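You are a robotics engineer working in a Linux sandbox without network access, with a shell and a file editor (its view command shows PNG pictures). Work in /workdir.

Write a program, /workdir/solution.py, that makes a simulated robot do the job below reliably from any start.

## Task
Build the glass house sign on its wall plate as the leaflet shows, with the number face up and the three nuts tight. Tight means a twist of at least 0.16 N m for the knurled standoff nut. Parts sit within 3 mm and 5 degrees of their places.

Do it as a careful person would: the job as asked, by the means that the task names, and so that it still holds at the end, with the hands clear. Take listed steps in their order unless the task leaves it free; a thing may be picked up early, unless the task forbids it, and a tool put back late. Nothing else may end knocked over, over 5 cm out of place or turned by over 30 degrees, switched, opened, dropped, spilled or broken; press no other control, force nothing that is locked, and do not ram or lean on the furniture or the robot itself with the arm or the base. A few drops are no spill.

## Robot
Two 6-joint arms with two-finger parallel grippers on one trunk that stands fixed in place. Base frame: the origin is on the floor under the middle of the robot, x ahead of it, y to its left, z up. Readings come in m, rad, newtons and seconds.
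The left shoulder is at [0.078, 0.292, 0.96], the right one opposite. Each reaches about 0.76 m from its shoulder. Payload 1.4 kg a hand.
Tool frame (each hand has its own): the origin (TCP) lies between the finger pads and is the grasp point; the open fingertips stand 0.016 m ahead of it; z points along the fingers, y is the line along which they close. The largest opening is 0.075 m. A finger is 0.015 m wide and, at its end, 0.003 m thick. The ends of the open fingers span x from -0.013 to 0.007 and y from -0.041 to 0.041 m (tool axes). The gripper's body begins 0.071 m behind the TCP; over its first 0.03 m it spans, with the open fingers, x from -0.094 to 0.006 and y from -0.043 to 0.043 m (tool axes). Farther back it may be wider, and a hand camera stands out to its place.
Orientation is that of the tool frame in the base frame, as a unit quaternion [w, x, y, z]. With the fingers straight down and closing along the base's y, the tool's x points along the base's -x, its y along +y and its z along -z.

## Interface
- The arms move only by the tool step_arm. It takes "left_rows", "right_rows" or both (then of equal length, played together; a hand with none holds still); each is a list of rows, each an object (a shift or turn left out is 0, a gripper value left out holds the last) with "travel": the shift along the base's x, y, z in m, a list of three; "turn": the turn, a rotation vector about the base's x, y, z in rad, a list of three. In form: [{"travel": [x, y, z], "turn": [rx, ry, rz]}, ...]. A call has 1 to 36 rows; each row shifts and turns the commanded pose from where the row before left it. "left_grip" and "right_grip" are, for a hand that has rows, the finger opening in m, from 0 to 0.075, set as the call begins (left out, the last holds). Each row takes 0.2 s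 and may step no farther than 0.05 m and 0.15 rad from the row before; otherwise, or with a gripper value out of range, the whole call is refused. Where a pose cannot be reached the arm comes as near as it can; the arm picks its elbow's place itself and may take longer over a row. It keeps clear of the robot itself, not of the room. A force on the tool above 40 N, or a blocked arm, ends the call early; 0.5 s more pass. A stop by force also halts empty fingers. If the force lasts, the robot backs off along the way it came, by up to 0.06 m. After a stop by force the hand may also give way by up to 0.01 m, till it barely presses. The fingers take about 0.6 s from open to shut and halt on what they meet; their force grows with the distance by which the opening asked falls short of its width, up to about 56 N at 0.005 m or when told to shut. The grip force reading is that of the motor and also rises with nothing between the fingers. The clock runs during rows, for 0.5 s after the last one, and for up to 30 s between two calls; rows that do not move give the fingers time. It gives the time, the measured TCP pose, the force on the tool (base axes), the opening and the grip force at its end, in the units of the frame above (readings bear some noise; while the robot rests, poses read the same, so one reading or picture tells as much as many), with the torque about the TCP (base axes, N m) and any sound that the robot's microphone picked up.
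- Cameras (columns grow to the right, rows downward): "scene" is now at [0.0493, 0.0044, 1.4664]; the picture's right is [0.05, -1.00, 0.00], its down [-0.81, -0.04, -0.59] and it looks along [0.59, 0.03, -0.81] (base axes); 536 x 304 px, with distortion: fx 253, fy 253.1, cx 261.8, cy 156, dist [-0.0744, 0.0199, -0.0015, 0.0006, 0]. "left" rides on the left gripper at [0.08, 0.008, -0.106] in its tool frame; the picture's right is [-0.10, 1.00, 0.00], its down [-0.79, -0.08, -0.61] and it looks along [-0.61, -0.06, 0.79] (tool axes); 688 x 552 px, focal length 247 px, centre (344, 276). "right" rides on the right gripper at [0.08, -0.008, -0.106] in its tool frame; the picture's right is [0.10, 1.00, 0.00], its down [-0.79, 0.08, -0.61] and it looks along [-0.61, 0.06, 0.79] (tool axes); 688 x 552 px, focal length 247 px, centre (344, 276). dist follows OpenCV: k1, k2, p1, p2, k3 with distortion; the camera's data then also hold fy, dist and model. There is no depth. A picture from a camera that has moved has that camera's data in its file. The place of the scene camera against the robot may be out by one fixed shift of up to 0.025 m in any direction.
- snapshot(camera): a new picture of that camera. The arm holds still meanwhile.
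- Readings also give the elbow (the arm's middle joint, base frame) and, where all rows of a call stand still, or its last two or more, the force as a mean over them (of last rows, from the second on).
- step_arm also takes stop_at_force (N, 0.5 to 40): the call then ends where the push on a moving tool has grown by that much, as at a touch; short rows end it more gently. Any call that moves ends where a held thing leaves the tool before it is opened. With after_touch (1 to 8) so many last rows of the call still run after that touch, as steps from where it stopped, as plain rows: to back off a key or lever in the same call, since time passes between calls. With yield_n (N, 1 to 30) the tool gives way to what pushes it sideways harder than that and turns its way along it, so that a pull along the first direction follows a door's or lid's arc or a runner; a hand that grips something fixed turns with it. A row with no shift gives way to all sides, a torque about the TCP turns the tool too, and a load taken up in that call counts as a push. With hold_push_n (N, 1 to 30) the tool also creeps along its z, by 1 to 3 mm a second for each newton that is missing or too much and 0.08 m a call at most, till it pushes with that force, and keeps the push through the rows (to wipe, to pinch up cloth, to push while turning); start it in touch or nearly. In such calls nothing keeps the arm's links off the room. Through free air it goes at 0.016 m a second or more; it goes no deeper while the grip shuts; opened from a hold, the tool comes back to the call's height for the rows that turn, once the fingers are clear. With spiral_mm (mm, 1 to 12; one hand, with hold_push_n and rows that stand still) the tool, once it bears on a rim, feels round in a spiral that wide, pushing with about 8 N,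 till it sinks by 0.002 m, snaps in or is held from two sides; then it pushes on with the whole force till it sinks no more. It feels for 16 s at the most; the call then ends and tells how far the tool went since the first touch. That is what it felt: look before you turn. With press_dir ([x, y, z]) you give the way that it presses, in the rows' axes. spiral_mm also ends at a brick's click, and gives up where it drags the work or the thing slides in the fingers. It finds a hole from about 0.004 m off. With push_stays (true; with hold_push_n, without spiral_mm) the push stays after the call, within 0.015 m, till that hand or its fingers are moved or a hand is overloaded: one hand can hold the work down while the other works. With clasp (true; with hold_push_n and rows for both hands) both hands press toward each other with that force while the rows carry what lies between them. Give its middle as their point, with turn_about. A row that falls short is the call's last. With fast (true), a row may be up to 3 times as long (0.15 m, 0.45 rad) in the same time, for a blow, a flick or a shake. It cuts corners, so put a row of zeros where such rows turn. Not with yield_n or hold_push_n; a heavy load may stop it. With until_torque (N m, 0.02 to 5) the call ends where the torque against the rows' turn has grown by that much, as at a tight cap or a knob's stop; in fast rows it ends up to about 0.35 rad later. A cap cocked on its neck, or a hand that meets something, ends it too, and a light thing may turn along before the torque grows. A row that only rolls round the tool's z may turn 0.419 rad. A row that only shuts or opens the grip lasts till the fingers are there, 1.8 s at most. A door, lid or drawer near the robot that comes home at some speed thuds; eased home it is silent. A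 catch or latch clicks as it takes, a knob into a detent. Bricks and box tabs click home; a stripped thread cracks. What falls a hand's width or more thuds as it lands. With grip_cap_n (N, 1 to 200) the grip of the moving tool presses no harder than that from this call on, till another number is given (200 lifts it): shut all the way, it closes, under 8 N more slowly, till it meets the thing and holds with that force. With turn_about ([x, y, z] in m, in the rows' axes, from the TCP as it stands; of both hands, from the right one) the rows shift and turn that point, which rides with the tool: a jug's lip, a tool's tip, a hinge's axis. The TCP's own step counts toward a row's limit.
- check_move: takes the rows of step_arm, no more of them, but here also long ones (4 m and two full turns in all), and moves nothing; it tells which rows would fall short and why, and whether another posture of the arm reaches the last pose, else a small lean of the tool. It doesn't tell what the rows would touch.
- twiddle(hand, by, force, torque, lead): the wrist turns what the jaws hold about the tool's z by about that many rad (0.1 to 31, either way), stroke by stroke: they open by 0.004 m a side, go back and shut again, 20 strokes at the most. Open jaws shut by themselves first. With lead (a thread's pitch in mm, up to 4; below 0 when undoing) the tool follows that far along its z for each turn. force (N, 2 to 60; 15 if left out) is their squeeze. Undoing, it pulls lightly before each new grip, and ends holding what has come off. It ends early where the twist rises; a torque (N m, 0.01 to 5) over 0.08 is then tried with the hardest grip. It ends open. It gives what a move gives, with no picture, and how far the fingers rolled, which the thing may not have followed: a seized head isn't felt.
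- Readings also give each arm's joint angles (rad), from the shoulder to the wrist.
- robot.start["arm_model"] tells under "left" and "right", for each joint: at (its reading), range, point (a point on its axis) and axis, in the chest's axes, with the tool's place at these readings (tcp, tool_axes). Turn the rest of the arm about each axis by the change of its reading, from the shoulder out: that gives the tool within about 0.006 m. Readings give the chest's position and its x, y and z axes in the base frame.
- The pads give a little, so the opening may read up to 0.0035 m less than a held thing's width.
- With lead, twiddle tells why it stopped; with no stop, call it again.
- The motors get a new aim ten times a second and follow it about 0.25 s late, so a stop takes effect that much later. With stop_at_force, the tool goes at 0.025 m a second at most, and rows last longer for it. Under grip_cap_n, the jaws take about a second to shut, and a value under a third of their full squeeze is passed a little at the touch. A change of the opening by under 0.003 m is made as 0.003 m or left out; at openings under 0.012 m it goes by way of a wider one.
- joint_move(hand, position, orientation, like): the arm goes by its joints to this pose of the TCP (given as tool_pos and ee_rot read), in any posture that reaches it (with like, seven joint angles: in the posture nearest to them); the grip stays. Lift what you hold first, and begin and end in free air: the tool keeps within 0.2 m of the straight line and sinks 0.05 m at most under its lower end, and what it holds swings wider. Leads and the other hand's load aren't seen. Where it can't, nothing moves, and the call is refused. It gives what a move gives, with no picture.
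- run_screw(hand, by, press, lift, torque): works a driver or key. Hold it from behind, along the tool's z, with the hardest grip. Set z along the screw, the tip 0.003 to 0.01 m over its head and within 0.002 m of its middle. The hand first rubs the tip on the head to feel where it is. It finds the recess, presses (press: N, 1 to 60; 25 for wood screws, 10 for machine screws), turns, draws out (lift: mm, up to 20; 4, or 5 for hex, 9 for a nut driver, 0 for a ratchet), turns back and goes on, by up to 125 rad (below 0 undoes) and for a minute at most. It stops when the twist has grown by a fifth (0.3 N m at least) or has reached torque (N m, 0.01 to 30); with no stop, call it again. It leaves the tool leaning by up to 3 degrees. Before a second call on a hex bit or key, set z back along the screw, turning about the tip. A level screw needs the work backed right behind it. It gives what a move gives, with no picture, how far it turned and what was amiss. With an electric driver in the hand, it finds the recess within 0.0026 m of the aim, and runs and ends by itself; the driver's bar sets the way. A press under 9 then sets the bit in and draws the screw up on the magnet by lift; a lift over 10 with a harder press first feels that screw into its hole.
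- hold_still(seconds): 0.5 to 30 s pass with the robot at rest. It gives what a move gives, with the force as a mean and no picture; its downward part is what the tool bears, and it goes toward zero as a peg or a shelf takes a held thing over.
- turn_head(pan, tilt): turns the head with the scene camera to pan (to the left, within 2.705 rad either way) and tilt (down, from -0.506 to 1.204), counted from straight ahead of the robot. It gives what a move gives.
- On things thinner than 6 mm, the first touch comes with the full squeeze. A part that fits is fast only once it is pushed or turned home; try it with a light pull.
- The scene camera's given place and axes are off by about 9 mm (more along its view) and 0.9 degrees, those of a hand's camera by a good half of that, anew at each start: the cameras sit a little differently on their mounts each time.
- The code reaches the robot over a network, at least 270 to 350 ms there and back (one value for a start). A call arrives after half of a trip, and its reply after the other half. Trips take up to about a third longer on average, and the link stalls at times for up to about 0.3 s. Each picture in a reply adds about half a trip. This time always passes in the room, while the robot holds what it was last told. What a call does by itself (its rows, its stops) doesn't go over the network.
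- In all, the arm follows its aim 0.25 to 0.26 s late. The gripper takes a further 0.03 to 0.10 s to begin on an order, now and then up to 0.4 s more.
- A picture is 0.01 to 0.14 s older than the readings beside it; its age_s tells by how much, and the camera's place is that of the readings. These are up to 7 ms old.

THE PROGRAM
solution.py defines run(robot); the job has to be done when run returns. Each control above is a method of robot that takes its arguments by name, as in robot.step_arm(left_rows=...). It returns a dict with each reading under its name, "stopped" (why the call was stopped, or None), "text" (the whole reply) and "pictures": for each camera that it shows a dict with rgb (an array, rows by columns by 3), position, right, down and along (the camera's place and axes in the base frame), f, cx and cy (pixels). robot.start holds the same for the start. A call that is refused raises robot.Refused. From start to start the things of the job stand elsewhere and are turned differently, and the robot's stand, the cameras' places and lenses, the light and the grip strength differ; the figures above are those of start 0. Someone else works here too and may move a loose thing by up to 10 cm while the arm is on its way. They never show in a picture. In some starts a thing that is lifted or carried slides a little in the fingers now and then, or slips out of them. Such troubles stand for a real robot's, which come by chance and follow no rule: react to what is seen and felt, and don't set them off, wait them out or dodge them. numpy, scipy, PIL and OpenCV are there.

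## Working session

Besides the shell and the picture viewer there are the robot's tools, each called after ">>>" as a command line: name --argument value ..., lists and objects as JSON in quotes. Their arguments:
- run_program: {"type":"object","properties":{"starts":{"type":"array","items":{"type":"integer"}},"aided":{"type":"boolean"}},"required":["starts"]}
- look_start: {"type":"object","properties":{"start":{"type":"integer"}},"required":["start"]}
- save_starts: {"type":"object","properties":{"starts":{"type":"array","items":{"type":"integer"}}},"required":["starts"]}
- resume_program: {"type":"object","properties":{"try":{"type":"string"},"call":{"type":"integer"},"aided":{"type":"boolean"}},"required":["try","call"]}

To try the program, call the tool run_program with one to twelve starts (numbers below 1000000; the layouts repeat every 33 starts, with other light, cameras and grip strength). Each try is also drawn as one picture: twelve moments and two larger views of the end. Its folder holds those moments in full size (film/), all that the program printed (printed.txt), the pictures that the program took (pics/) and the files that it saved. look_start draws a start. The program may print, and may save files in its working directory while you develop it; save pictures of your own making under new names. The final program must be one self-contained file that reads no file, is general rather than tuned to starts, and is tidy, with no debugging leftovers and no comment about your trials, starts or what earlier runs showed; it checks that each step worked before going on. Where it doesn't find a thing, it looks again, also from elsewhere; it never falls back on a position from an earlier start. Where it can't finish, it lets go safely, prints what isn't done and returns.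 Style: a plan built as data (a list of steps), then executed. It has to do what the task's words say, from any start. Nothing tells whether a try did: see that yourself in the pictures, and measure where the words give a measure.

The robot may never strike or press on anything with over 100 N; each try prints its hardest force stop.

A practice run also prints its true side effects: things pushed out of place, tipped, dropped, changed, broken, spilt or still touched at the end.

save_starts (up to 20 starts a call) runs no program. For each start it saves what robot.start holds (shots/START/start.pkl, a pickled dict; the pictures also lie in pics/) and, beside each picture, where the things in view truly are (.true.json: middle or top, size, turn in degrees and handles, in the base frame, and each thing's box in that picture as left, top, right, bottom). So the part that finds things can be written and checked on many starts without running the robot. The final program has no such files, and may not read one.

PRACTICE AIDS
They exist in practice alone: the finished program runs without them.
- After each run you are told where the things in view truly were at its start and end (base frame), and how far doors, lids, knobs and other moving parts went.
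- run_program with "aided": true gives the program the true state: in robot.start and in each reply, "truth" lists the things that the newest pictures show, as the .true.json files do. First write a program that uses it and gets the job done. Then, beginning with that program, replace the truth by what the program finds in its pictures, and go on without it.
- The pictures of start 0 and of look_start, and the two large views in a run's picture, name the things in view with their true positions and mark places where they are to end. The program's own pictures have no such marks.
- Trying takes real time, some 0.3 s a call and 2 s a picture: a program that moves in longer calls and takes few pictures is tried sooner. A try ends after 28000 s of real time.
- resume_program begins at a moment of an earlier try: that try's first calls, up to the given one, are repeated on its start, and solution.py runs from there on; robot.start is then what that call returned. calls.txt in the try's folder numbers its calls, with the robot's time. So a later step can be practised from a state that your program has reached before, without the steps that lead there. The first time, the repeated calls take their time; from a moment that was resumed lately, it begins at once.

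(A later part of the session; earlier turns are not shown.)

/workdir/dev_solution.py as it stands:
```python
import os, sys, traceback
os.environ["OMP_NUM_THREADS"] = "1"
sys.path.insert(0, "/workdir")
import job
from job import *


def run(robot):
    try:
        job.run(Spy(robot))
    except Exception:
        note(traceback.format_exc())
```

```bash
cd /workdir; awk '/^## 10/,0' runs/024_start9/dev.txt | grep -vE "settle|  watch|  down|  low" | sed -E 's/true //g' | cut -c1-175 | awk '/^## 11/,0' | head -90
```

```text
## 11 bush on stud 1
plan bush 0 left 45 -40 -26 0.115
look#90 hover | bush [0.1 -0.1 -0.0 ; -0.0 -0.0 -0.0] 1.00 | left [0.1 0.4 -1.3 ; 0.3 -0.0 -0.1] 0.75
look#91 grasp | bush [0.1 0.1 0.0 ; -0.0 -0.0 -0.0] 1.00 | left [1.6 1.7 0.1 ; 0.1 0.0 0.1] 0.71
  grasp miss [-0.9 0.8 -1.0] [-130  -50   13] y-3 t0 opening 0.0195 11.3
look#92 over | bush [-1.0 -0.0 -0.0 ; -0.0 -0.5 0.0] 0.89/0.97 | left [0.4 0.1 0.9 ; -0.1 0.0 0.1] 0.77 | right [0.4 -1.3 0.2 ; 0.0 0.1 0.2] 0.61
look#93 aim | bush [-0.0 -0.0 -0.0 ; -0.0 -0.5 0.0] 0.86/0.86 | left [-0.3 -0.6 0.2 ; 0.1 -0.0 -0.1] 0.69 | right [-0.0 -0.1 0.1 ; 0.0 -0.0 0.0] 0.61
  aim [-2.7 -0.2 130.1] [ 48   0 131] y12 t0
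look#94 aim | bush [-0.1 0.0 0.0 ; 0.0 -0.0 -0.0] 0.82/0.97 | left [0.3 -0.4 0.3 ; -0.0 -0.1 -0.0] 0.68 | right [-0.0 0.0 0.0 ; 0.0 -0.0 0.0] 0.61
  aim [-0.4 0.7 130.0] [ 50   1 131] y12 t0
look#95 aim | bush [0.0 0.0 -0.0 ; 0.0 -0.3 -0.0] 0.93/0.85 | left [-0.1 0.7 0.0 ; -0.0 0.1 0.1] 0.70 | right [-0.0 0.0 -0.2 ; 0.0 0.0 0.0] 0.62
  aim [0.1 0.7 132.7] [ 50   1 134] y12 t0
look#96 fed | bush [-0.2 0.0 0.2 ; 0.0 0.0 -0.0] 0.86/0.94 | left [-0.4 -0.3 -0.2 ; -0.1 0.1 -0.0] 0.68 | right [-0.0 0.1 -0.1 ; 0.0 -0.0 0.0] 0.64
  fed [-0.2 0.4 119.3] [ 50   1 120] y11 t1
  moved bush [0.0 0.0 3.0 ; 0.0 0.0 0.0]
look#97 done | bush [0.6 0.4 2.8 ; -0.0 0.0 -0.0] 0.77/0.72 | left [0.0 -0.1 -1.2 ; 0.1 0.0 0.0] 0.73 | right [0.0 0.1 0.1 ; 0.0 -0.0 0.0] 0.62
  done [0.6 0.4 112.6] 0.75 [ 50   1 114] y12 t1 [12  0 87] y-90 t0 [0.7 0.2 0.3 ; 0.1 -0.1 -0.1]
=== 11: calls 330 sim 622.8 real 2648 cpu 171 move 1964 pic 478/160
## 12 bush on stud 2
plan bush 1 left 45 -44 -25 0.115
  stagger (1, 0) 12 22 22
look#98 hover | bush [-0.0 -0.1 -0.0 ; -0.0 -0.0 -0.0] 1.00 | left [1.0 1.7 -1.3 ; 0.2 -0.0 -0.1] 0.76
look#99 grasp | bush [-0.0 0.0 -0.0 ; -0.0 -0.0 0.0] 0.95 | left [1.7 1.2 -0.6 ; -0.1 0.0 0.1] 0.74
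  grasp miss [0.9 0.2 0.3] [-131 -102   13] y-1 t0 opening 0.0198 14.3
look#100 over | bush [-0.1 0.0 -0.7 ; 0.0 -0.1 -0.0] 0.79/0.74 | left [0.3 0.6 1.3 ; 0.0 -0.1 0.3] 0.73 | right [-1.9 -2.1 1.5 ; -0.0 0.2 0.4] 0.64
look#101 aim | bush [0.1 0.0 -0.0 ; 0.0 -0.2 -0.0] 0.82/0.72 | left [-0.4 -0.6 0.0 ; 0.0 -0.0 -0.1] 0.72 | right [0.5 -0.4 0.1 ; 0.0 -0.0 -0.1] 0.66
  aim [0.1 -1.0 130.9] [-23  41 131] y18 t1
look#102 aim | bush [-0.1 -0.0 0.2 ; -0.0 0.5 0.0] 0.69/0.71 | left [-0.8 0.5 -0.6 ; 0.1 0.2 0.1] 0.71 | right [-0.0 0.1 -0.1 ; 0.0 -0.0 0.0] 0.67
  aim [-2.1 1.6 130.4] [-26  44 131] y18 t1
look#103 aim | bush [-0.2 0.0 0.2 ; 0.0 0.4 -0.0] 0.81/0.76 | left [-0.1 -0.3 -0.1 ; -0.1 -0.0 -0.0] 0.71 | right [-0.2 0.1 -0.2 ; -0.0 0.0 0.0] 0.67
  aim [0.6 0.5 131.5] [-23  43 132] y18 t1
look#104 aim | bush [0.1 0.0 -0.3 ; 0.0 0.5 -0.0] 0.78/0.73 | left [0.4 0.1 0.5 ; -0.1 -0.1 -0.1] 0.74 | right [-0.1 0.2 0.0 ; 0.0 0.0 0.0] 0.66
  aim [-0.4 0.6 131.4] [-24  43 132] y17 t1
look#105 aim | bush [0.0 -0.0 -0.1 ; -0.0 0.3 0.0] 0.71/0.69 | left [0.1 -0.4 0.2 ; 0.0 -0.1 -0.1] 0.72 | right [-0.0 0.2 -0.1 ; 0.0 -0.0 0.0] 0.66
  aim [1.6 -0.8 134.2] [-22  42 135] y17 t1
look#106 aim | bush [0.1 -0.0 -0.1 ; -0.0 0.5 0.0] 0.90/0.73 | left [-0.3 -0.2 0.2 ; -0.0 0.0 -0.1] 0.73 | right [-0.0 0.1 -0.0 ; -0.0 -0.0 0.0] 0.66
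  aim [0.6 -0.2 133.0] [-23  42 134] y17 t1
  moved bush [-3.0 -0.0 -2.0 ; -0.0 8.0 0.0]
look#107 fed | bush [-2.1 0.1 -2.5 ; 0.0 9.9 -0.0] 0.66/0.30 | left [0.3 -0.0 -0.0 ; -0.0 -0.0 0.0] 0.72 | right [-0.0 0.1 -0.1 ; 0.0 -0.0 0.0] 0.66
  fed [-1.4 0.7 125.5] [-25  43 123] y17 t1
  moved bush [-0.0 0.0 6.0 ; -0.1 12.0 -0.0]
look#108 aim | bush [-0.3 -0.2 7.2 ; -0.3 11.0 2.1] 0.87/0.28 | left [-2.4 0.2 -0.6 ; -0.1 0.5 0.1] 0.78 | right [-0.0 0.1 -0.0 ; -0.0 -0.0 0.0] 0.61
  aim [2.6 -1.0 127.3] [-26  44 129] y17 t9
look#109 aim | bush [-0.0 -0.0 0.1 ; -0.0 -0.3 0.1] 0.88/0.12 | left [-1.8 0.4 -1.2 ; 0.1 0.3 0.2] 0.81 | right [0.0 0.1 -0.0 ; -0.0 -0.0 -0.0] 0.63
  aim [-2.2 -1.9 130.9] [-31  43 132] y17 t16
look#110 aim | bush [-0.0 -0.1 0.0 ; 0.0 -0.2 -0.0] 0.92/0.10 | left [0.0 -0.7 0.9 ; 0.0 -0.1 -0.0] 0.83 | right [-0.1 0.0 -0.1 ; -0.0 0.0 -0.0] 0.64
  aim [0.9 -2.1 135.2] [-28  43 136] y18 t19
look#111 aim | bush [0.0 -0.0 -0.0 ; 0.0 -0.1 -0.0] 0.92/0.20 | left [-0.2 0.2 -0.3 ; -0.1 0.1 0.0] 0.83 | right [0.0 0.0 0.0 ; 0.0 -0.0 -0.0] 0.64
  aim [-0.9 1.0 130.1] [-30  46 131] y18 t19
look#112 fed | bush [-0.1 -0.0 0.0 ; 0.2 -0.0 -0.1] 0.79/0.27 | left [-0.2 0.3 0.4 ; -0.0 -0.2 -0.0] 0.83 | right [0.0 -0.1 0.0 ; 0.0 0.0 -0.0] 0.65
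  fed [0.7 0.1 125.6] [-27  45 126] y18 t21
look#113 aim | bush [0.0 -0.0 -0.0 ; 0.1 0.1 -0.1] 0.88/0.15 | left [0.2 -0.4 -0.3 ; 0.0 0.1 -0.1] 0.85 | right [0.0 0.0 0.0 ; -0.0 -0.0 0.0] 0.64
  aim [0.4 0.0 132.4] [-28  45 133] y18 t20
  moved bush [7.0 0.0 -7.0 ; 0.0 -4.0 -0.0]
look#114 fed | bush [5.8 0.5 -5.6 ; -4.1 -6.3 -0.8] 0.80/0.59 | left [-0.2 0.4 -0.2 ; -0.0 -0.0 0.1] 0.83 | right [-0.1 -0.1 0.0 ; 0.0 0.0 0.0] 0.66
  fed [-5.6 3.2 121.9] [-27  44 126] y18 t21
  moved bush [-1.0 -0.0 -2.0 ; -0.0 4.0 -0.0]
look#115 aim | bush [0.1 0.4 -3.5 ; 1.4 5.9 -0.2] 0.92/0.48 | left [-0.1 -0.8 0.1 ; 0.0 0.0 -0.0] 0.78 | right [-0.2 0.2 0.2 ; 0.0 -0.0 0.0] 0.65
  aim [-2.8 -0.4 135.0] [-22  40 137] y17 t15
look#116 aim | bush [0.0 0.0 0.0 ; -0.2 0.0 -0.2] 0.79/0.51 | left [-0.0 0.3 0.3 ; -0.1 0.0 0.1] 0.78 | right [-0.1 0.0 -0.0 ; -0.0 0.0 0.0] 0.66
  aim [-0.5 0.9 131.1] [-20  41 134] y18 t18
look#117 fed | bush [0.2 -0.1 0.4 ; 0.6 0.1 0.7] 0.74/0.37 | left [-0.7 0.3 0.1 ; 0.1 -0.0 -0.0] 0.85 | right [0.1 -0.0 0.1 ; 0.0 -0.0 0.0] 0.66
  fed [0.7 0.5 123.4] [-19  40 126] y16 t17
look#118 done | bush [-0.1 -0.1 0.1 ; 0.0 0.0 0.0] 0.49/0.56 | left [-0.2 -0.5 -1.3 ; 0.0 0.2 0.1] 0.73 | right [-0.0 0.1 -0.0 ; 0.0 -0.0 0.0] 0.64
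  done [-0.1 -0.1 109.9] 0.52 [-16  38 117] y21 t39 [12  0 87] y-90 t0 [-0.2 0.1 0.3 ; -0.2 0.0 -0.1]
=== 12: calls 421 sim 731.9 real 3187 cpu 185 move 2371 pic 597/200
## 13 bush on stud 3
plan bush 2 right 45 26 31 0.115
look#119 hover | bush [-0.3 -0.2 -0.0 ; -0.0 -0.0 0.0] 0.95 | right [1.4 0.2 0.1 ; 0.1 -0.4 -0.1] 0.71
look#120 grasp | bush [0.0 -0.0 -0.0 ; 0.0 -0.0 -0.0] 0.89 | right [2.0 -1.2 0.2 ; -0.0 -0.1 -0.3] 0.71
  grasp miss [0.0 -0.9 -1.2] [-130 -154   13] y0 t0 opening 0.02 13.5
look#121 over | bush [-0.1 -0.0 1.2 ; 0.0 -0.9 -0.0] 0.72/0.93 | left [-0.4 0.0 -0.2 ; 0.1 0.3 0.1] 0.74 | right [-0.6 0.3 0.4 ; 0.0 -0.2 -0.1] 0.69
look#122 aim | bush [-0.1 0.0 0.1 ; 0.0 -0.4 -0.0] 0.78/0.90 | left [-0.1 0.0 -0.1 ; 0.0 -0.0 0.0] 0.73 | right [0.2 -0.3 -0.1 ; -0.0 -0.0 -0.1] 0.67
  aim [-0.5 1.5 132.6] [-26 -42 134] y5 t1
look#123 fed | bush [-0.1 0.0 -0.1 ; 0.0 -0.2 -0.0] 0.80/0.77 | left [-0.0 -0.0 -0.1 ; -0.0 0.0 0.0] 0.72 | right [0.3 0.0 0.6 ; 0.1 -0.0 0.0] 0.64
  fed [-0.2 -0.1 118.2] [-25 -44 119] y4 t0
look#124 done | bush [-0.0 0.2 -0.2 ; -0.0 -0.0 0.0] 0.89/0.67 | left [0.1 0.0 -0.0 ; -0.0 -0.0 0.0] 0.74 | right [0.1 -0.4 -0.6 ; -0.1 -0.0 -0.1] 0.70
  done [-0.0 0.2 109.6] 0.79 [-25 -43 110] y4 t0 [12  0 87] y-90 t0 [0.1 0.2 -0.0 ; -0.2 0.1 0.1]
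=== 13: calls 442 sim 763.4 real 3299 cpu 189 move 2453 pic 622/210
## 14 bushes down in the glass
look#125 peer | right [0.5 -0.7 1.2 ; 0.1 -0.1 -0.2] 0.82
look#126 peer | left [-0.5 -0.3 -0.5 ; 0.0 -0.1 -0.1] 0.84
  gauge bush 0 112.5 6 0.34 [ 50   1 114] y13 t1
  gauge bush 1 109.1 -10 0.23 [-16  38 117] y21 t39
TROUBLE bushes down in the glass a bush is missing from its stud 773.7
    is bush [ 50   1 114] y 13.0 t 1
    is bush [-16  38 117] y 21.0 t 39
    is bush [-25 -43 110] y 4.0 t 0
=== t2: calls 446 sim 773.7 real 3319 cpu 190 move 2469 pic 626/212
look#127 out | left [1.6 -0.5 0.3 ; -0.1 0.1 -0.0] 0.82 | right [1.0 -0.2 -0.1 ; 0.1 0.0 0.1] 0.74
```

```bash
cd /workdir; for s in 19 22 27 59 11 12 5 23 16 14 20; do echo "-- $s $(awk '/^## 14/,/^## 15/' runs/024_start$s/dev.txt | grep -E "gauge bush|  stir" | awk '{ if ($1=="stir") printf " | stir %s | ", $2; else printf "%s(%s) ", $4,$6 }')"; done; awk '/^## 6/,/^## 7/' runs/024_start19/dev.txt | grep -vE "settle|  watch|  down" | sed -E 's/true //g' | cut -c1-170 | head -40
```

```text
-- 19 110.1(0.61) 109.1(0.71) 109.6(0.78) 
-- 22 113.0(0.52) 113.5(0.76) 113.5(0.80)  | stir right | 109.6(0.59) 110.1(0.78) 110.6(0.81) 
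-- 27 109.6(0.56) 109.6(0.76) 109.1(0.80) 
-- 59 112.5(0.50) 110.1(0.69) 113.0(0.76)  | stir left | 110.1(0.59) 111.1(0.65) 110.1(0.77) 
-- 11 109.1(0.58) 109.1(0.65) 109.6(0.79) 
-- 12 109.6(0.46) 110.1(0.71) 110.1(0.79) 
-- 5 109.1(0.53) 110.1(0.75) 110.1(0.81) 
-- 23 109.1(0.52) 109.6(0.74) 113.0(0.81)  | stir right | 109.1(0.50) 109.6(0.73) 110.1(0.81) 
-- 16 109.1(0.45) 113.0(0.70) 109.6(0.80)  | stir left | 109.1(0.42) 109.1(0.63) 109.1(0.78) 
-- 14 109.1(0.47) 109.6(0.73) 110.6(0.80) 
-- 20 109.1(0.44) 109.6(0.70) 110.1(0.75) 
## 6 green disc
   hold 0.0834 -30 right 20 0 -90 0.08 0.08
   hold here 30 right 20 -40 90 0.08 0.08
  stagger (0, 22) -13 11 11
look#22 disc hover | green [0.0 -0.0 0.0 ; 0.0 0.0 -0.0] -1.00 | right [-1.0 0.4 -5.3 ; -0.8 0.0 0.7] 0.96
TROUBLE green disc the green is not where it should be 165.2
    is green [ 20 235  62] y -90.0 t 0
=== t1: calls 86 sim 165.2 real 944 cpu 48 move 697 pic 185/44
  stagger (6, 0) -61 -20 55
  stagger (0, 26) -16 18 55
look#23 out | left [-0.0 0.2 0.1 ; 0.2 -0.1 -0.3] 0.87 | right [-0.1 0.7 -0.0 ; -0.1 0.0 0.0] 0.82
  turned -53.3
  disc guess 0.92 [21.0 234.5 60.0 ; -0.0 0.0 -0.4] 0.14 [-12.8 -1.7 123.4 ; -0.0 0.0 -53.2] 0.08 [-2.7 2.2 83.8 ; 0.0 0.0 -0.5] [ 20 235  62] y-90 t0
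   hold 0.0834 -30 right 20 0 -90 0.08 0.08
   hold here 30 right 20 -40 90 0.08 0.08
  stagger (0, 16) -24 55 55
look#24 disc hover | green [0.3 0.2 0.0 ; 0.0 0.0 -0.0] 1.00 | right [0.1 0.1 -0.0 ; -0.0 -0.1 0.1] 0.97
look#25 disc near | green [0.0 0.1 0.0 ; 0.0 0.0 -0.0] 0.85 | right [-0.8 0.4 -1.2 ; -0.1 -0.1 0.1] 0.88
look#26 disc at | right [4.6 -3.7 2.3 ; 0.2 -0.2 -0.5] 0.96
  rim [ 20 235  63] y-90 t0 opening 0.0046
  stagger (0, 16) 53 55 55
look#27 peer | right [-1.2 -2.7 2.9 ; -0.5 -0.2 -0.0] 0.93
look#28 peer | left [-1.6 -2.4 2.0 ; -0.5 0.0 -0.0] 0.93
   hold 0.0834 -32 right 20 0 -90 0.08 0.08
  stagger (0, 14) 38 55 55
look#29 disc hover | green [0.1 -0.0 0.0 ; -0.0 0.0 0.0] 0.92 | right [0.4 -0.3 0.3 ; -0.2 -0.1 1.1] 0.80
look#30 disc near | green [0.1 -0.1 0.0 ; -0.0 0.0 -0.0] 1.00 | right [1.1 -0.4 0.2 ; 0.1 -0.1 -0.1] 0.85
look#31 disc at | right [1.8 -1.1 -0.5 ; 0.0 0.0 -0.2] 0.84
  rim [ 20 236  63] y-59 t0 opening 0.0048
look#32 disc up | green [0.0 -0.1 0.0 ; -0.2 0.0 0.0] 1.00 | right [-0.1 -0.5 -1.8 ; -0.1 0.1 -0.0] 0.79
  stagger (6, 0) -52 1 1
look#33 over | green [-2.7 -0.4 0.1 ; 0.4 -0.8 0.3] 0.97/0.94 | left [-0.0 -0.2 0.2 ; -0.0 0.1 0.3] 0.91 | right [1.6 -1.1 1.8 ; 0.2 -0.3 -0.4] 0.74
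look#34 aim | green [-0.6 -0.1 0.1 ; 0.0 -1.0 -0.0] 0.99/0.92 | left [-0.1 0.3 -0.0 ; -0.1 -0.0 -0.1] 0.87 | right [0.1 0.3 0.6 ; 0.1 -0.1 0.0] 0.82
  aim [0.4 0.8 130.9] [-0.1 -0.1 130.7] [1.0 -0.1 130.4] [  1   0 134] y-88 t0
look#35 fed | green [0.0 -0.0 0.3 ; 0.1 -0.7 0.1] 0.96/0.94 | left [-0.1 0.2 0.1 ; 0.0 -0.0 -0.0] 0.87 | right [-0.2 -0.2 -0.2 ; 0.0 0.0 -0.0] 0.87
  fed [0.8 0.9 117.4] [0.0 -0.6 117.3] [1.6 -0.5 117.1] [  1   0 120] y-88 t0
look#36 disc low | green [-0.3 0.0 0.2 ; -0.1 -0.1 0.0] 0.97/0.91 | left [-0.1 0.0 -0.0 ; 0.0 0.0 -0.0] 0.91 | right [0.2 0.6 0.1 ; -0.1 -0.0 0.1] 0.81
  low [1.2 -0.7 86.9] [1.2 -0.7 86.7] [1.2 -0.7 87.0] [ 1  0 90] y-89 t0
look#37 disc low | green [0.1 -0.0 -0.0 ; 0.0 0.1 -0.0] 0.97/0.90 | left [0.0 0.1 0.1 ; 0.0 -0.0 0.0] 0.92 | right [0.6 -0.5 0.3 ; 0.0 -0.1 -0.1] 0.79
  low [1.2 -1.0 85.3] [1.4 -0.7 85.1] [1.0 -0.7 85.2] [ 1 -1 88] y-90 t0
```

```bash
cd /workdir && ls && wc -l vis.py kit.py arm.py find.py cell.py job.py solution.py dev_solution.py
```

```text
__pycache__
arm.py
cell.py
dev_solution.py
devlog.py
find.py
job.py
kit.py
m0.py
old
pics
replay.py
runs
shots
show.py
solution.py
start0
sub.py
t_block.py
t_body.py
t_bush.py
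t_disc.py
t_disc2.py
t_disc3.py
t_disc4.py
t_disc5.py
t_disc6.py
t_dry.py
t_find.py
t_find2.py
t_fing.py
t_gauge.py
t_gauge2.py
t_gauge3.py
t_holes.py
t_look.py
t_meet.py
t_out.py
t_shift.py
t_turn.py
t_turn2.py
tmp
vis.py
   462 vis.py
   140 kit.py
   215 arm.py
    83 find.py
   304 cell.py
   793 job.py
    12 solution.py
    12 dev_solution.py
  2021 total
```

```bash
cd /workdir && cat job.py | sed -n 1,420p
```

```text
from cell import *

# How high over an upright part's origin the fingertips take it.
GRIP_HEIGHT = {"long": 0.013, "short": 0.006, "bush": -0.0005, "nut": 0.006}
# Heights at which a part may be let go on its stud, the best first.
RELEASE = {"long": (0.063, 0.073, 0.088), "short": (0.094, 0.104), "bush": (0.115,), "nut": (0.1205,),
           "green": (SEAT["green"], 0.098), "clear": (SEAT["clear"], 0.111)}
# Finger openings: to take a small part, to let it go, to come at a disc's rim and to leave it.
WIDE, AJAR, RIM_WIDE, RIM_AJAR = 0.04, 0.034, 0.028, 0.017
# The turn (degrees) that starts a nut on its thread before it is let go.
FIRST_TURN = -20
ASIDE = np.array([0, 25, -25, 50, -50, 75, -75, 100, -100])
# The thread's pitch, and the twist that a nut is given, with a margin over the 0.16 N m that count as tight.
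LEAD, TWIST = 0.001, 0.2
# The forces with which a fingertip presses on the clear disc and drags it.
PRESS, DRAG = 6, 5
# How far over its seat a part may rest on its stud.
LEEWAY = {"long": 0.001, "short": 0.001, "bush": 0.0045, "nut": 0.0075}
# Places of the left hand (x, y, z over the board; yaw, pitch) for the first look, and for a search.
SURVEY = [(-0.2, 0.18, 0.19, -15, 35), (-0.06, 0.13, 0.19, -15, 55)]
OUTLOOKS = [(-0.17, 0.15, 0.17, 0, 15), (-0.04, 0.13, 0.17, -15, 30), (0, 0.3, 0.17, -55, 30), (-0.28, 0.3, 0.2, 15, 15)]
# A hand, its pose on a disc in the disc's frame, its ways off the rim before and after,
# and either the height at which it lets go on the studs or the angle of a turn on the spot.
DiscPlan = namedtuple("DiscPlan", "arm hold way_in way_out release turn")


def level(span, step):
    return lattice((slide(X), span, step), (slide(Y), span, step))


def grip_point(part):
    """Where the fingertips take a small part, the way it rests."""
    kind, up = part.name, part.axis()[2]
    if up > 0.7:
        return part.world().p + GRIP_HEIGHT[kind] * Z
    if up > -0.7:
        return part.middle() + (0.004 - RADIUS[kind]) * Z
    return part.middle() - HEIGHT[kind] / 6 * Z


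class Handling(Cell):
    """Finding, taking and setting down the parts."""

    def stud(self, i, height):
        return self.plate.world()(STUDS[i] + height * Z)

    def mounted(self, kind, stud):
        return next((part for part in self.parts if part.name == kind and part.stud == stud), None)

    def mount(self, part, stud, height):
        """Notes that a small part is on a stud."""
        part.parent, part.pose, part.stud = self.plate, Pose(STUDS[stud] + height * Z), stud
        part.shapes, part.doubt = part_shapes(part.name, ANY), resting(0.5)

    def on_stud(self, views, kind, stud):
        """The best fit of a small part to the pictures, anywhere on a stud where it may rest."""
        half = LEEWAY[kind] / 2
        return match(views, kind, [Pose(self.stud(stud, SEAT[kind] + half))], lattice((slide(Z), half + 0.0005, 0.0005)), True)

    def gather(self):
        """Finds all that has been lost, the discs first."""
        for part in sorted(self.lost, key=lambda part: part.name in SMALL):
            (self.search if part.name in SMALL else self.search_disc)(part)
            self.lost.remove(part)
            self.parts.insert(0, part)

    def search_disc(self, disc):
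        """Finds a disc that lies flat on its post, on the studs' tips or on the barrels."""
        kind, views = disc.name, []
        for outlook in SURVEY + OUTLOOKS[:2]:
            views += [View(view.picture, view.camera, view.bodies + [disc]) for view in self.look_out(*outlook)]
            guesses = []
            for place, span in ((rest_place(kind), 0.04), (self.plate.pose(STUD_TOP * Z), 0.02), (self.plate.pose(SEAT[kind] * Z), 0.004)):
                disc.pose = Pose(place)
                scan(views, disc, level(span, 0.002))
                find_turn(views, disc, 1.0)
                fit(views, {disc: (disc.pose, resting(3, 3))}, (4, 3, 2))
                guesses.append((agreement(views, [disc]) or 0, span, disc.pose))
            share, span, disc.pose = max(guesses, key=lambda guess: guess[0])
            note("  disc guess", *["%.2f %s" % (g[0], fmt(g[2].minus(Pose()))) for g in guesses], truth(self, disc))  # DEV
            if share > 0.5:
                disc.hand_over(self.plate if span < 0.01 else self.board, resting(1.5, 1.5))
                return
        raise Trouble(f"the {kind} disc is not to be found")

    def search(self, part):
        """Finds a small part that has left its place, looking from more places till it shows plainly."""
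        finds = []
        for find in self.finds(part):
            finds.append(find)
            if find[0].evidence > 75 or find[1] is not None:
                break
        if not finds:
            raise Trouble(f"the {part.name} is not to be found")
        best, stud = max(finds, key=lambda find: (find[1] is not None, find[0].evidence))
        if stud is not None:
            self.mount(part, stud, self.plate.world().inv()(best.pose.p)[2])
            return
        part.pose, part.stud = self.board.pose.inv() @ best.pose, None
        part.shapes, part.doubt = part_shapes(part.name, PALE if part.pose.p[2] < SEAT["short"] else ANY), resting(1.5, 5)
        note("  found", truth(self, part))  # DEV

    def finds(self, part):
        """The places, each with its stud if any, where a lost small part still seems to be on a closer look."""
        kind, views, tried = part.name, [], []
        for outlook in OUTLOOKS:
            views += self.look_out(*outlook)
            guesses = [(self.on_stud(views, kind, stud), None, stud) for stud in range(3) if not self.mounted(kind, stud)]
            guesses += [(match(views, kind, rest_poses(kind, point, 4), level(0.008, 0.0016)), point[2], None)
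                        for point in blobs(views, supports(self.things()), part.middle(), 8)]
            guesses.append((match(views, kind, [part.world()], level(0.002, 0.001)), part.world()(part.cloud())[:, 2].min(), None))
            for guess, floor, stud in sorted(guesses, key=lambda g: -g[0].evidence)[:3]:
                middle = guess.pose(HEIGHT[kind] / 2 * Z)
                note("  guess", fmt(self.board.pose.inv()(middle)), stud, "%.0f %.2f" % guess[:2], np.round(guess.pose.R[:, 2], 1))  # DEV
                if guess.score > 0.45 and all(np.linalg.norm(middle - p) > 0.006 for p in tried):
                    tried.append(middle)
                    best = self.confirm(part, views + self.peer(middle), np.r_[middle[:2], floor or 0], stud)
                    if best:
                        yield best, stud

    def confirm(self, part, views, point, stud):
        """The fit of this part to the pictures, on a stud or resting on a point; None if it is poor or another kind fits better."""
        kind = part.name
        if stud is not None:
            best = self.on_stud(views, kind, stud)
            note("  on stud", "%.0f %.2f" % best[:2], fmt(self.plate.world().inv()(best.pose.p)))  # DEV
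            return best if best.score > 0.45 else None
        matches = {k: match(views, k, rest_poses(k, point, 12), level(0.005, 0.001)) for k in SMALL}
        best = matches[kind]
        note("  confirm", *["%s %.0f %.2f" % (k, *m[:2]) for k, m in matches.items()], fmt(self.board.pose.inv()(best.pose(HEIGHT[kind] / 2 * Z))), np.round(best.pose.R[:, 2], 2))  # DEV
        far = np.linalg.norm((best.pose.p - part.middle())[:2])
        return best if best.score > 0.5 + 0.3 * far and best.evidence > 0.8 * max(m.evidence for m in matches.values()) else None

    def pick(self, arm, part, R, opening=WIDE):
        """Takes a small part, with the tool's axes R."""
        kind = part.name
        self.visit(arm, apex_at(part.middle() + [-0.01, 0, 0.055], R), opening)
        self.expect(part, self.look([arm], {part: [level(0.012, 0.001)]}, tag="hover"), 0.4)
        self.move(arm, [apex_at(grip_point(part) + height * Z, R) for height in (0.035, 0.018, 0.006)], gain=0.7)
        self.expect(part, self.look([arm], {part: []}, tag="grasp"), 0.15)
        goal = apex_at(grip_point(part), R)
        self.settle(arm, goal, np.array([0.0015, 0.0015, 0.001 if kind == "bush" else 0.0017]))
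        self.grip(arm, 0, wait=4, grip_cap_n=12)
        note("  grasp miss", fmt(arm.tool.pose.p - goal.p), truth(self, part), "opening", arm.opening, STATE["reply"][arm.side + "_gripper_force"])  # DEV
        if not -0.0036 < arm.opening - part.width(R) < 0.002:
            self.lose(part)
            raise Trouble(f"the fingers have missed the {kind}")
        part.hand_over(arm.tool, spread([1, 0.3, 1], [0.4, 1.5, 0.4]))
        part.pose.p[1] = (FOOT[kind] - HEIGHT[kind]) / 2 * part.pose.R[1, 2]
        part.shapes = part_shapes(kind, ANY)

    def expect(self, part, views, share):
        """Gives a part up for lost unless this share of its outline is in the pictures."""
        if (agreement(views, [part]) or 0) < share:
            self.lose(part)
            raise Trouble(f"the {part.name} is not where it should be")

    def holds(self, part):
        """The ways to take a small part where it rests: a hand, its axes and its opening."""
        point, lying = grip_point(part), abs(part.axis()[2]) < 0.7
        for margin, pitch, arm in product((0.02, 0.009), (45, 50, 30, 15, 0, -15, -30, -38),
                                          sorted(self.arms, key=lambda a: np.linalg.norm(a.pivots[0] - point))):
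            yaws = heading(part.axis()) + np.arange(0, 360, 90) if lying else arm.bearing(point) + ASIDE
            for yaw in yaws:
                poses = [apex_at(point + height * Z, facing(yaw, pitch)) for height in (0.06, 0.03, 0.003)]
                opening = part.width(poses[0].R) + margin
                if arm.room(poses, 0.04) > 0.04 and all(self.clearance(arm, pose, opening, [part]) > 0.004 for pose in poses[::-1]):
                    yield arm, poses[0].R, opening
                    if not lying:
                        break

    def free_spot(self, arm, part, held, pitch, askew=180):
        """A tool pose at this pitch that sets a part, held thus in the tool's frame, on a free piece of the mat.

        A part that comes to lie on its side points its top at the arm's shoulder, to within askew degrees."""
        R = facing(0, pitch)
        foot, hand = ((points @ R[2]).min() for points in (held(part.cloud()), np.concatenate([s.cloud for s in self.hand(arm, WIDE)])))
        height = max(0.001 - foot, 0.0035 - hand)
        taken = np.concatenate([body.world()(body.cloud()) for body in self.things() if body is not part])
        taken = taken[taken[:, 2] > self.board.pose.p[2] + 0.005, :2]
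        for y, x in product((0.1, 0.05, 0.15, 0, -0.1, 0.2, 0.25, 0.3), (-0.1, -0.125, -0.075, -0.15)) if height + foot < 0.009 else ():
            point = self.board.pose([x, y * arm.sign, 0])
            for aside in ASIDE if np.linalg.norm(taken - point[:2], axis=1).min() > 0.027 else ():
                R = facing(arm.bearing(point) + aside, pitch)
                axis = R @ held.R[:, 2]
                toward = -unit(axis * [1, 1, 0]) @ rot(np.radians(arm.bearing(point)) * Z) @ X
                pose = Pose(point + height * Z - R @ held(HEIGHT[part.name] / 2 * Z) * [1, 1, 0], R)
                if ((abs(axis[2]) > 0.7 or (toward if part.name in TWO_ENDED else abs(toward)) >= np.cos(np.radians(askew)))
                        and arm.room([shifted(pose, 0.05 * Z), pose], 0.05) > 0.05
                        and all(self.clearance(arm, shifted(pose, up * Z), WIDE, [part]) > 0.007 for up in (0.004, 0.04))):
                    return pose
        return None

    def plan_shift(self, part):
        """Chooses how to take a part and set it down again: upright if that can be done, else nearer to it or handier."""
        choices = []
        for i, (arm, R, opening) in enumerate(self.holds(part)):
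            held = apex_at(grip_point(part), R).inv() @ part.world()
            for pitch in range(-42, 53, 2):
                up = (facing(0, pitch) @ held.R)[2, 2]
                tilt = np.degrees(np.arccos(np.clip(up if part.name in TWO_ENDED else abs(up), -1, 1)))
                for aim, within, cost, askew in ((0, 21, 0, 180), (90, 8, 50, 35), (90, 8, 100, 100), (180, 3, 150, 180)):
                    if abs(tilt - aim) < within:
                        choices.append((cost + abs(tilt - aim) + 0.5 * i + max(0, -pitch - 30), len(choices), arm, R, opening, held, pitch, askew))
        failed = set()
        for _, _, arm, R, opening, held, pitch, askew in sorted(choices):
            key = (arm, pitch, askew, *np.round(held.R[:, 2], 1))
            put = None if key in failed else self.free_spot(arm, part, held, pitch, askew)
            if put:
                note("plan shift", arm.side, "take", round(heading(np.cross(R[:, 1], Z))), round(np.degrees(np.arcsin(-R[2, 0]))), opening, "put", pitch, askew, fmt(self.board.pose.inv()(put.p)), np.round((put @ held).R[:, 2], 2))  # DEV
                return arm, R, opening, put
            failed.add(key)
        raise Trouble(f"no hand can take the {part.name} from where it is")

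    def put_down(self, arm, part, pose):
        """Lets a small part go at a tool pose. How it has come to rest is for a search to show."""
        self.visit(arm, shifted(pose, 0.025 * Z))
        self.look([arm], tag="put")
        self.move(arm, straight(arm.tool.pose, shifted(pose, 0.005 * Z)), gain=0.7)
        self.settle(arm, pose, np.array([0.004, 0.004, 0.0013]))
        self.lose(part)
        self.rise(arm, 0.03, grip=WIDE, pause=4)

    def take_rim(self, disc, plan):
        """Comes at a disc from the side, slides the fingers over its rim and shuts them."""
        arm, clear = plan.arm, plan.hold @ Pose(plan.way_in)
        self.visit(arm, shifted(disc.world() @ clear, 0.04 * Z), RIM_WIDE)
        self.expect(disc, self.look([arm], {disc: [level(0.012, 0.0015)]}, tag="disc hover"), 0.15)
        self.move(arm, straight(arm.tool.pose, disc.world() @ clear), gain=0.7)
        self.look([arm], {disc: []}, tag="disc near")
        disc.home = self.board.pose.inv() @ disc.world()
        self.settle(arm, disc.world() @ clear, 0.0025)
        arm.way_out = plan.way_in
        self.move(arm, straight(arm.tool.pose, disc.world() @ plan.hold), gain=0.5)
        self.look([arm], tag="disc at")
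        self.settle(arm, disc.world() @ plan.hold, np.array([0.002, 0.002, 0.001]))
        self.grip(arm, 0, wait=4, grip_cap_n=200)
        note("  rim", truth(self, disc), "opening", arm.opening)  # DEV
        if not -0.0036 < arm.opening - HEIGHT[disc.name] < 0.002:
            self.lose(disc)
            raise Trouble(f"the fingers have missed the {disc.name} disc")
        disc.hand_over(arm.tool, spread([1, 0.7, 1], [1.5, 0.7, 1.5]))

    def leave_rim(self, arm):
        """Opens the fingers on a disc's rim and draws them off it sideways."""
        pose, away, arm.way_out = arm.tool.pose, arm.tool.pose.R @ arm.way_out * [1, 1, 0], None
        self.grip(arm, RIM_AJAR)
        self.settle(arm, pose, np.array([0.004, 0.004, 0.002]))
        self.move(arm, straight(arm.tool.pose, shifted(pose, away), 0.006), gain=0.5)

    def leave_disc(self, arm, disc, parent, height):
        """Leaves a held disc lying at a height over the board or the plate, letting it sink first if it is nearly there."""
        if parent.world().inv()(disc.world().p)[2] < height + 0.006:
            self.unload(arm)
        arm.load = NO_LOAD
        disc.hand_over(parent, resting(1, 1))
        disc.pose = Pose([*disc.pose.p[:2], height], rot(heading(disc.pose.R[:, 0]) * np.pi / 180 * Z))
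        self.leave_rim(arm)

    def put_back(self, arm, part):
        """Sets a held part down out of the way: a disc where it came from, a small part on the mat."""
        if part.name in POSTS:
            place = self.board.pose @ part.home
            self.visit(arm, arm.eased(shifted(place, 0.025 * Z) @ part.pose.inv(), place.p))
            self.look([arm], tag="back")
            self.move(arm, straight(arm.tool.pose, arm.eased(shifted(place, 0.003 * Z) @ part.pose.inv(), place.p)), gain=0.7)
            self.leave_disc(arm, part, self.board, part.home.p[2])
            return
        pitches = sorted(range(-42, 53, 2), key=lambda pitch: -(facing(0, pitch) @ part.pose.R)[2, 2])
        put = next(filter(None, (self.free_spot(arm, part, part.pose, pitch) for pitch in pitches)), None)
        if not put:
            raise Trouble(f"there is no place to put the {part.name}")
        self.put_down(arm, part, put)

    def free_hands(self):
        """Gets both hands empty and clear of the work after a step has gone wrong."""
        for arm in self.arms:
            for part in self.held(arm):
                self.play({arm: [arm.aim]}, wait=2)
                threaded = part.name in SMALL and any(np.linalg.norm(self.stud(i, STUD_TOP - 0.015) - part.world().p) < 0.0145
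                                                      and np.linalg.norm((self.stud(i, 0) - part.world().p)[:2]) < 0.004 for i in range(3))
                if arm.opening > part.width(arm.tool.pose.R) / 4 and not threaded:
                    self.put_back(arm, part)
                else:
                    arm.load = NO_LOAD
                    self.lose(part)
            if arm.way_out is not None:
                self.leave_rim(arm)
            elif arm.opening < AJAR - 0.003:
                self.grip(arm, AJAR, wait=3)


class Job(Handling):
    """The steps of the assembly. Each may be begun again after it has gone wrong."""

    def find_board(self):
        """Finds the board with the head camera."""
        self.travel({arm: self.park(arm) for arm in self.arms})
        for pan, tilt in ((0, 0.93), (0.2, 0.85), (-0.2, 0.85)):
            self.robot.turn_head(pan=pan, tilt=tilt)
            picture = self.picture("scene")
            view, found = View(picture, Body("head", picture.given), self.things()), []
            for x, y in product((0.45, 0.57, 0.69), (-0.12, 0, 0.12)):
                self.board.pose = Pose([x, y, MAT_TOP])
                scan([view], self.board, lattice((slide(X), 0.06, 0.006), (slide(Y), 0.06, 0.006), (slide(Z), 0.03, 0.015),
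                                                 (turn(Z), 0.02, 0.02)), spacing=7)
                fit([view], {self.board: (self.board.pose, spread(15, 1.5))}, (4, 3, 2))
                found.append((agreement([view]) or 0, self.board.pose))
            share, pose = max(found, key=lambda item: item[0])
            self.board.pose = Pose([*pose.p[:2], MAT_TOP], rot(rotvec(pose.R) * Z))
            note("board", pose.p, np.degrees(rotvec(pose.R)), sorted(round(f[0], 2) for f in found))  # DEV
            if share > 0.5:
                return
        raise Trouble("the board is not in sight")

    def calibrate(self):
        """Finds where each hand camera sits on its gripper, from the outline of the fingers against the wall."""
        self.travel({arm: Pose([0.48, 0.3 * arm.sign, 1.05], facing(0, 80)) for arm in self.arms}, {arm: OPEN for arm in self.arms})
        views = {arm: [] for arm in self.arms}
        for opening in (OPEN, 0.045, 0.018):
            if opening < OPEN:
                self.play({arm: [arm.aim] for arm in self.arms}, {arm: opening for arm in self.arms}, wait=2)
            for arm in self.arms:
                fingers = Body("fingers", Pose(), arm.tool, finger_marks(arm.opening))
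                views[arm].append(View(self.picture(arm.side), arm.camera, [fingers]))
        for arm in self.arms:
            nominal = arm.camera.pose
            fit(views[arm], {arm.camera: (nominal, spread(4, 0.01))}, (16, 12, 8, 5, 4))
            fit(views[arm], {arm.camera: (nominal, spread(2, 0.2))}, (3, 2, 2, 1.5))
            note("mount", arm.side, fmt(arm.camera.pose.minus(nominal)), round(agreement(views[arm]), 2))  # DEV

    def survey(self):
        """Looks over the board with both hands, which shows the arms' errors and where the parts are."""
        for outlook in SURVEY:
            self.look_out(*outlook)

    def watch_pose(self, worker, poses, target, height):
        """A pose from which the other hand's camera sees the target from the side while the worker is at these poses."""
        arm = self.other(worker)
        ahead = heading(target - (poses[0] @ worker.camera.pose).p)
        choices = [(abs(angle - 85) / 25 + (distance - 0.22) / 0.05 + abs(skew) / 25 + (pitch - 45) / 30, angle, distance, skew, pitch)
                   for angle in (115, 100, 85, 70, 55, 40) for distance in (0.22, 0.25, 0.29, 0.34)
                   for skew in (-15, 0, 15, 30) for pitch in (45, 55, 65)]
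        for _, angle, distance, skew, pitch in sorted(choices):
            way = ahead - arm.sign * angle
            R = facing(way + arm.sign * skew, pitch)
            eye = target - distance * rot(np.radians(way) * Z) @ X + (height + 0.0015 * (45 - pitch) * (height < 0.08)) * Z
            pose = Pose(eye - R @ arm.camera.pose.p, R)
            sight = (pose @ arm.camera.pose).inv()(target)
            if (-0.75 < sight[1] / sight[2] < -0.1 and min(self.apart({arm: pose, worker: p}) for p in poses) > 0.03
                    and arm.room([pose]) > 0.06 and self.clearance(arm, pose, OPEN) > 0.015):
                note("  watch", arm.side, angle, distance, skew, pitch)  # DEV
                return pose
        raise Trouble(f"the {arm.side} hand finds no place to watch from")

    def best_yaw(self, arm, points, pitch, opening, skip, spare, twist=0):
        """The yaw nearest to the arm's own way at which the fingers get to all these points, and twist at the last, with room to spare."""
        for aside in (0, 10, -10, 20, -20, 30, -30, 45, -45):
            yaw = arm.bearing(points[0]) - arm.sign * aside
            poses = [apex_at(point, facing(yaw, pitch)) for point in points] + [apex_at(points[-1], facing(yaw + twist, pitch))] * bool(twist)
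            if arm.room(poses, spare) > spare and all(self.clearance(arm, pose, opening, skip) > 0.004 for pose in poses[::-1]):
                return yaw
        return None

    def plan_grasp(self, part, stud):
        """Chooses the hand, its lean, its yaw at the part and at the stud, and the height at which it lets go."""
        kind, source = part.name, grip_point(part)
        between = (source + 2 * self.stud(stud, 0)) / 3
        choices = [(pitch + 100 * np.linalg.norm((between - arm.pivots[0])[:2]) + 1000 * release, arm.side, pitch, release)
                   for arm in self.arms for pitch in (45, 50, 54, 57, 60, 62) for release in RELEASE[kind]]
        at_part = [source + height * Z for height in (0.05, 0.025, 0.001 * (kind == "bush"))]
        takes = {(arm, pitch): self.best_yaw(arm, at_part, pitch, WIDE, [part], 0.05)
                 for arm in self.arms for pitch in (45, 50, 54, 57, 60, 62)}
        for spare in (0.1, 0.07, 0.04, 0.02, -0.05):
            for _, side, pitch, release in sorted(choices):
                arm = self.arms[side == "right"]
                at_stud = [self.stud(stud, height + GRIP_HEIGHT[kind]) for height in (STUD_TOP + 0.02, release)]
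                put = None if takes[arm, pitch] is None else self.best_yaw(arm, at_stud, pitch, AJAR, [part], spare, FIRST_TURN * (kind == "nut"))
                if put is not None:
                    return arm, pitch, takes[arm, pitch], put, release
        return None

    def watch(self, arm, part, tag=""):
        """Looks with both hands at a held part, which may have slid in the fingers."""
        if arm.opening < max(part.width(arm.tool.pose.R) - 0.0045, 0.001):
            raise Trouble(f"the {part.name} is not in the fingers")
        x, y, z = arm.tool.pose.R.T
        if part.name in POSTS:
            moves = [lattice((slide(x), 0.015, 0.0015), (slide(z), 0.015, 0.0015), (turn(x), 0.04, 0.02), (turn(z), 0.04, 0.02)),
                     lattice((turn(y), 0.2, 0.01))]
            drift = spread([0.7, 0.2, 0.7], [0.4, 0.7, 0.4])
        else:
            moves = [lattice((slide(x), 0.008, 0.001), (slide(z), 0.008, 0.001), (turn(y), 0.28, 0.07))]
            drift = spread([0.25, 0.05, 0.25], [0.1, 1, 0.1])
        part.doubt = part.doubt + drift
        views = self.look([arm, self.other(arm)], {part: moves}, tag=tag)
        if part.name in POSTS:
            find_turn(views, part, 0.2)

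    def misses(self, part, holes):
        """How far a part's holes are beside their studs at the most, and their heights."""
        place = self.plate.world().inv() @ part.world()
        misses = np.array([place(point) - STUDS[stud] for point, stud in holes])
        return np.linalg.norm(misses[:, :2], axis=1).max(), misses[:, 2]

    def lower(self, arm, part, over, holes, height, enough):
        """Lowers a held part toward a height with a light touch, till it seems low enough.

        over gives the tool's pose for a height of the part; holes are pairs of a point on the part and its stud."""
        drop = self.misses(part, holes)[1].mean() - height
        for _ in range(4):
            move = over(self.misses(part, holes)[1].mean()).minus(arm.tool.pose) * np.repeat([0.85, 0.6], 3)
            self.nudge(arm, move - slide(drop * Z), gain=0)
            off, heights = self.misses(part, holes)
            self.report("down", part, holes)  # DEV
            if heights.max() < enough or off > 0.003:
                break
            drop = 0.0018

    def report(self, what, part, holes):  # DEV
```

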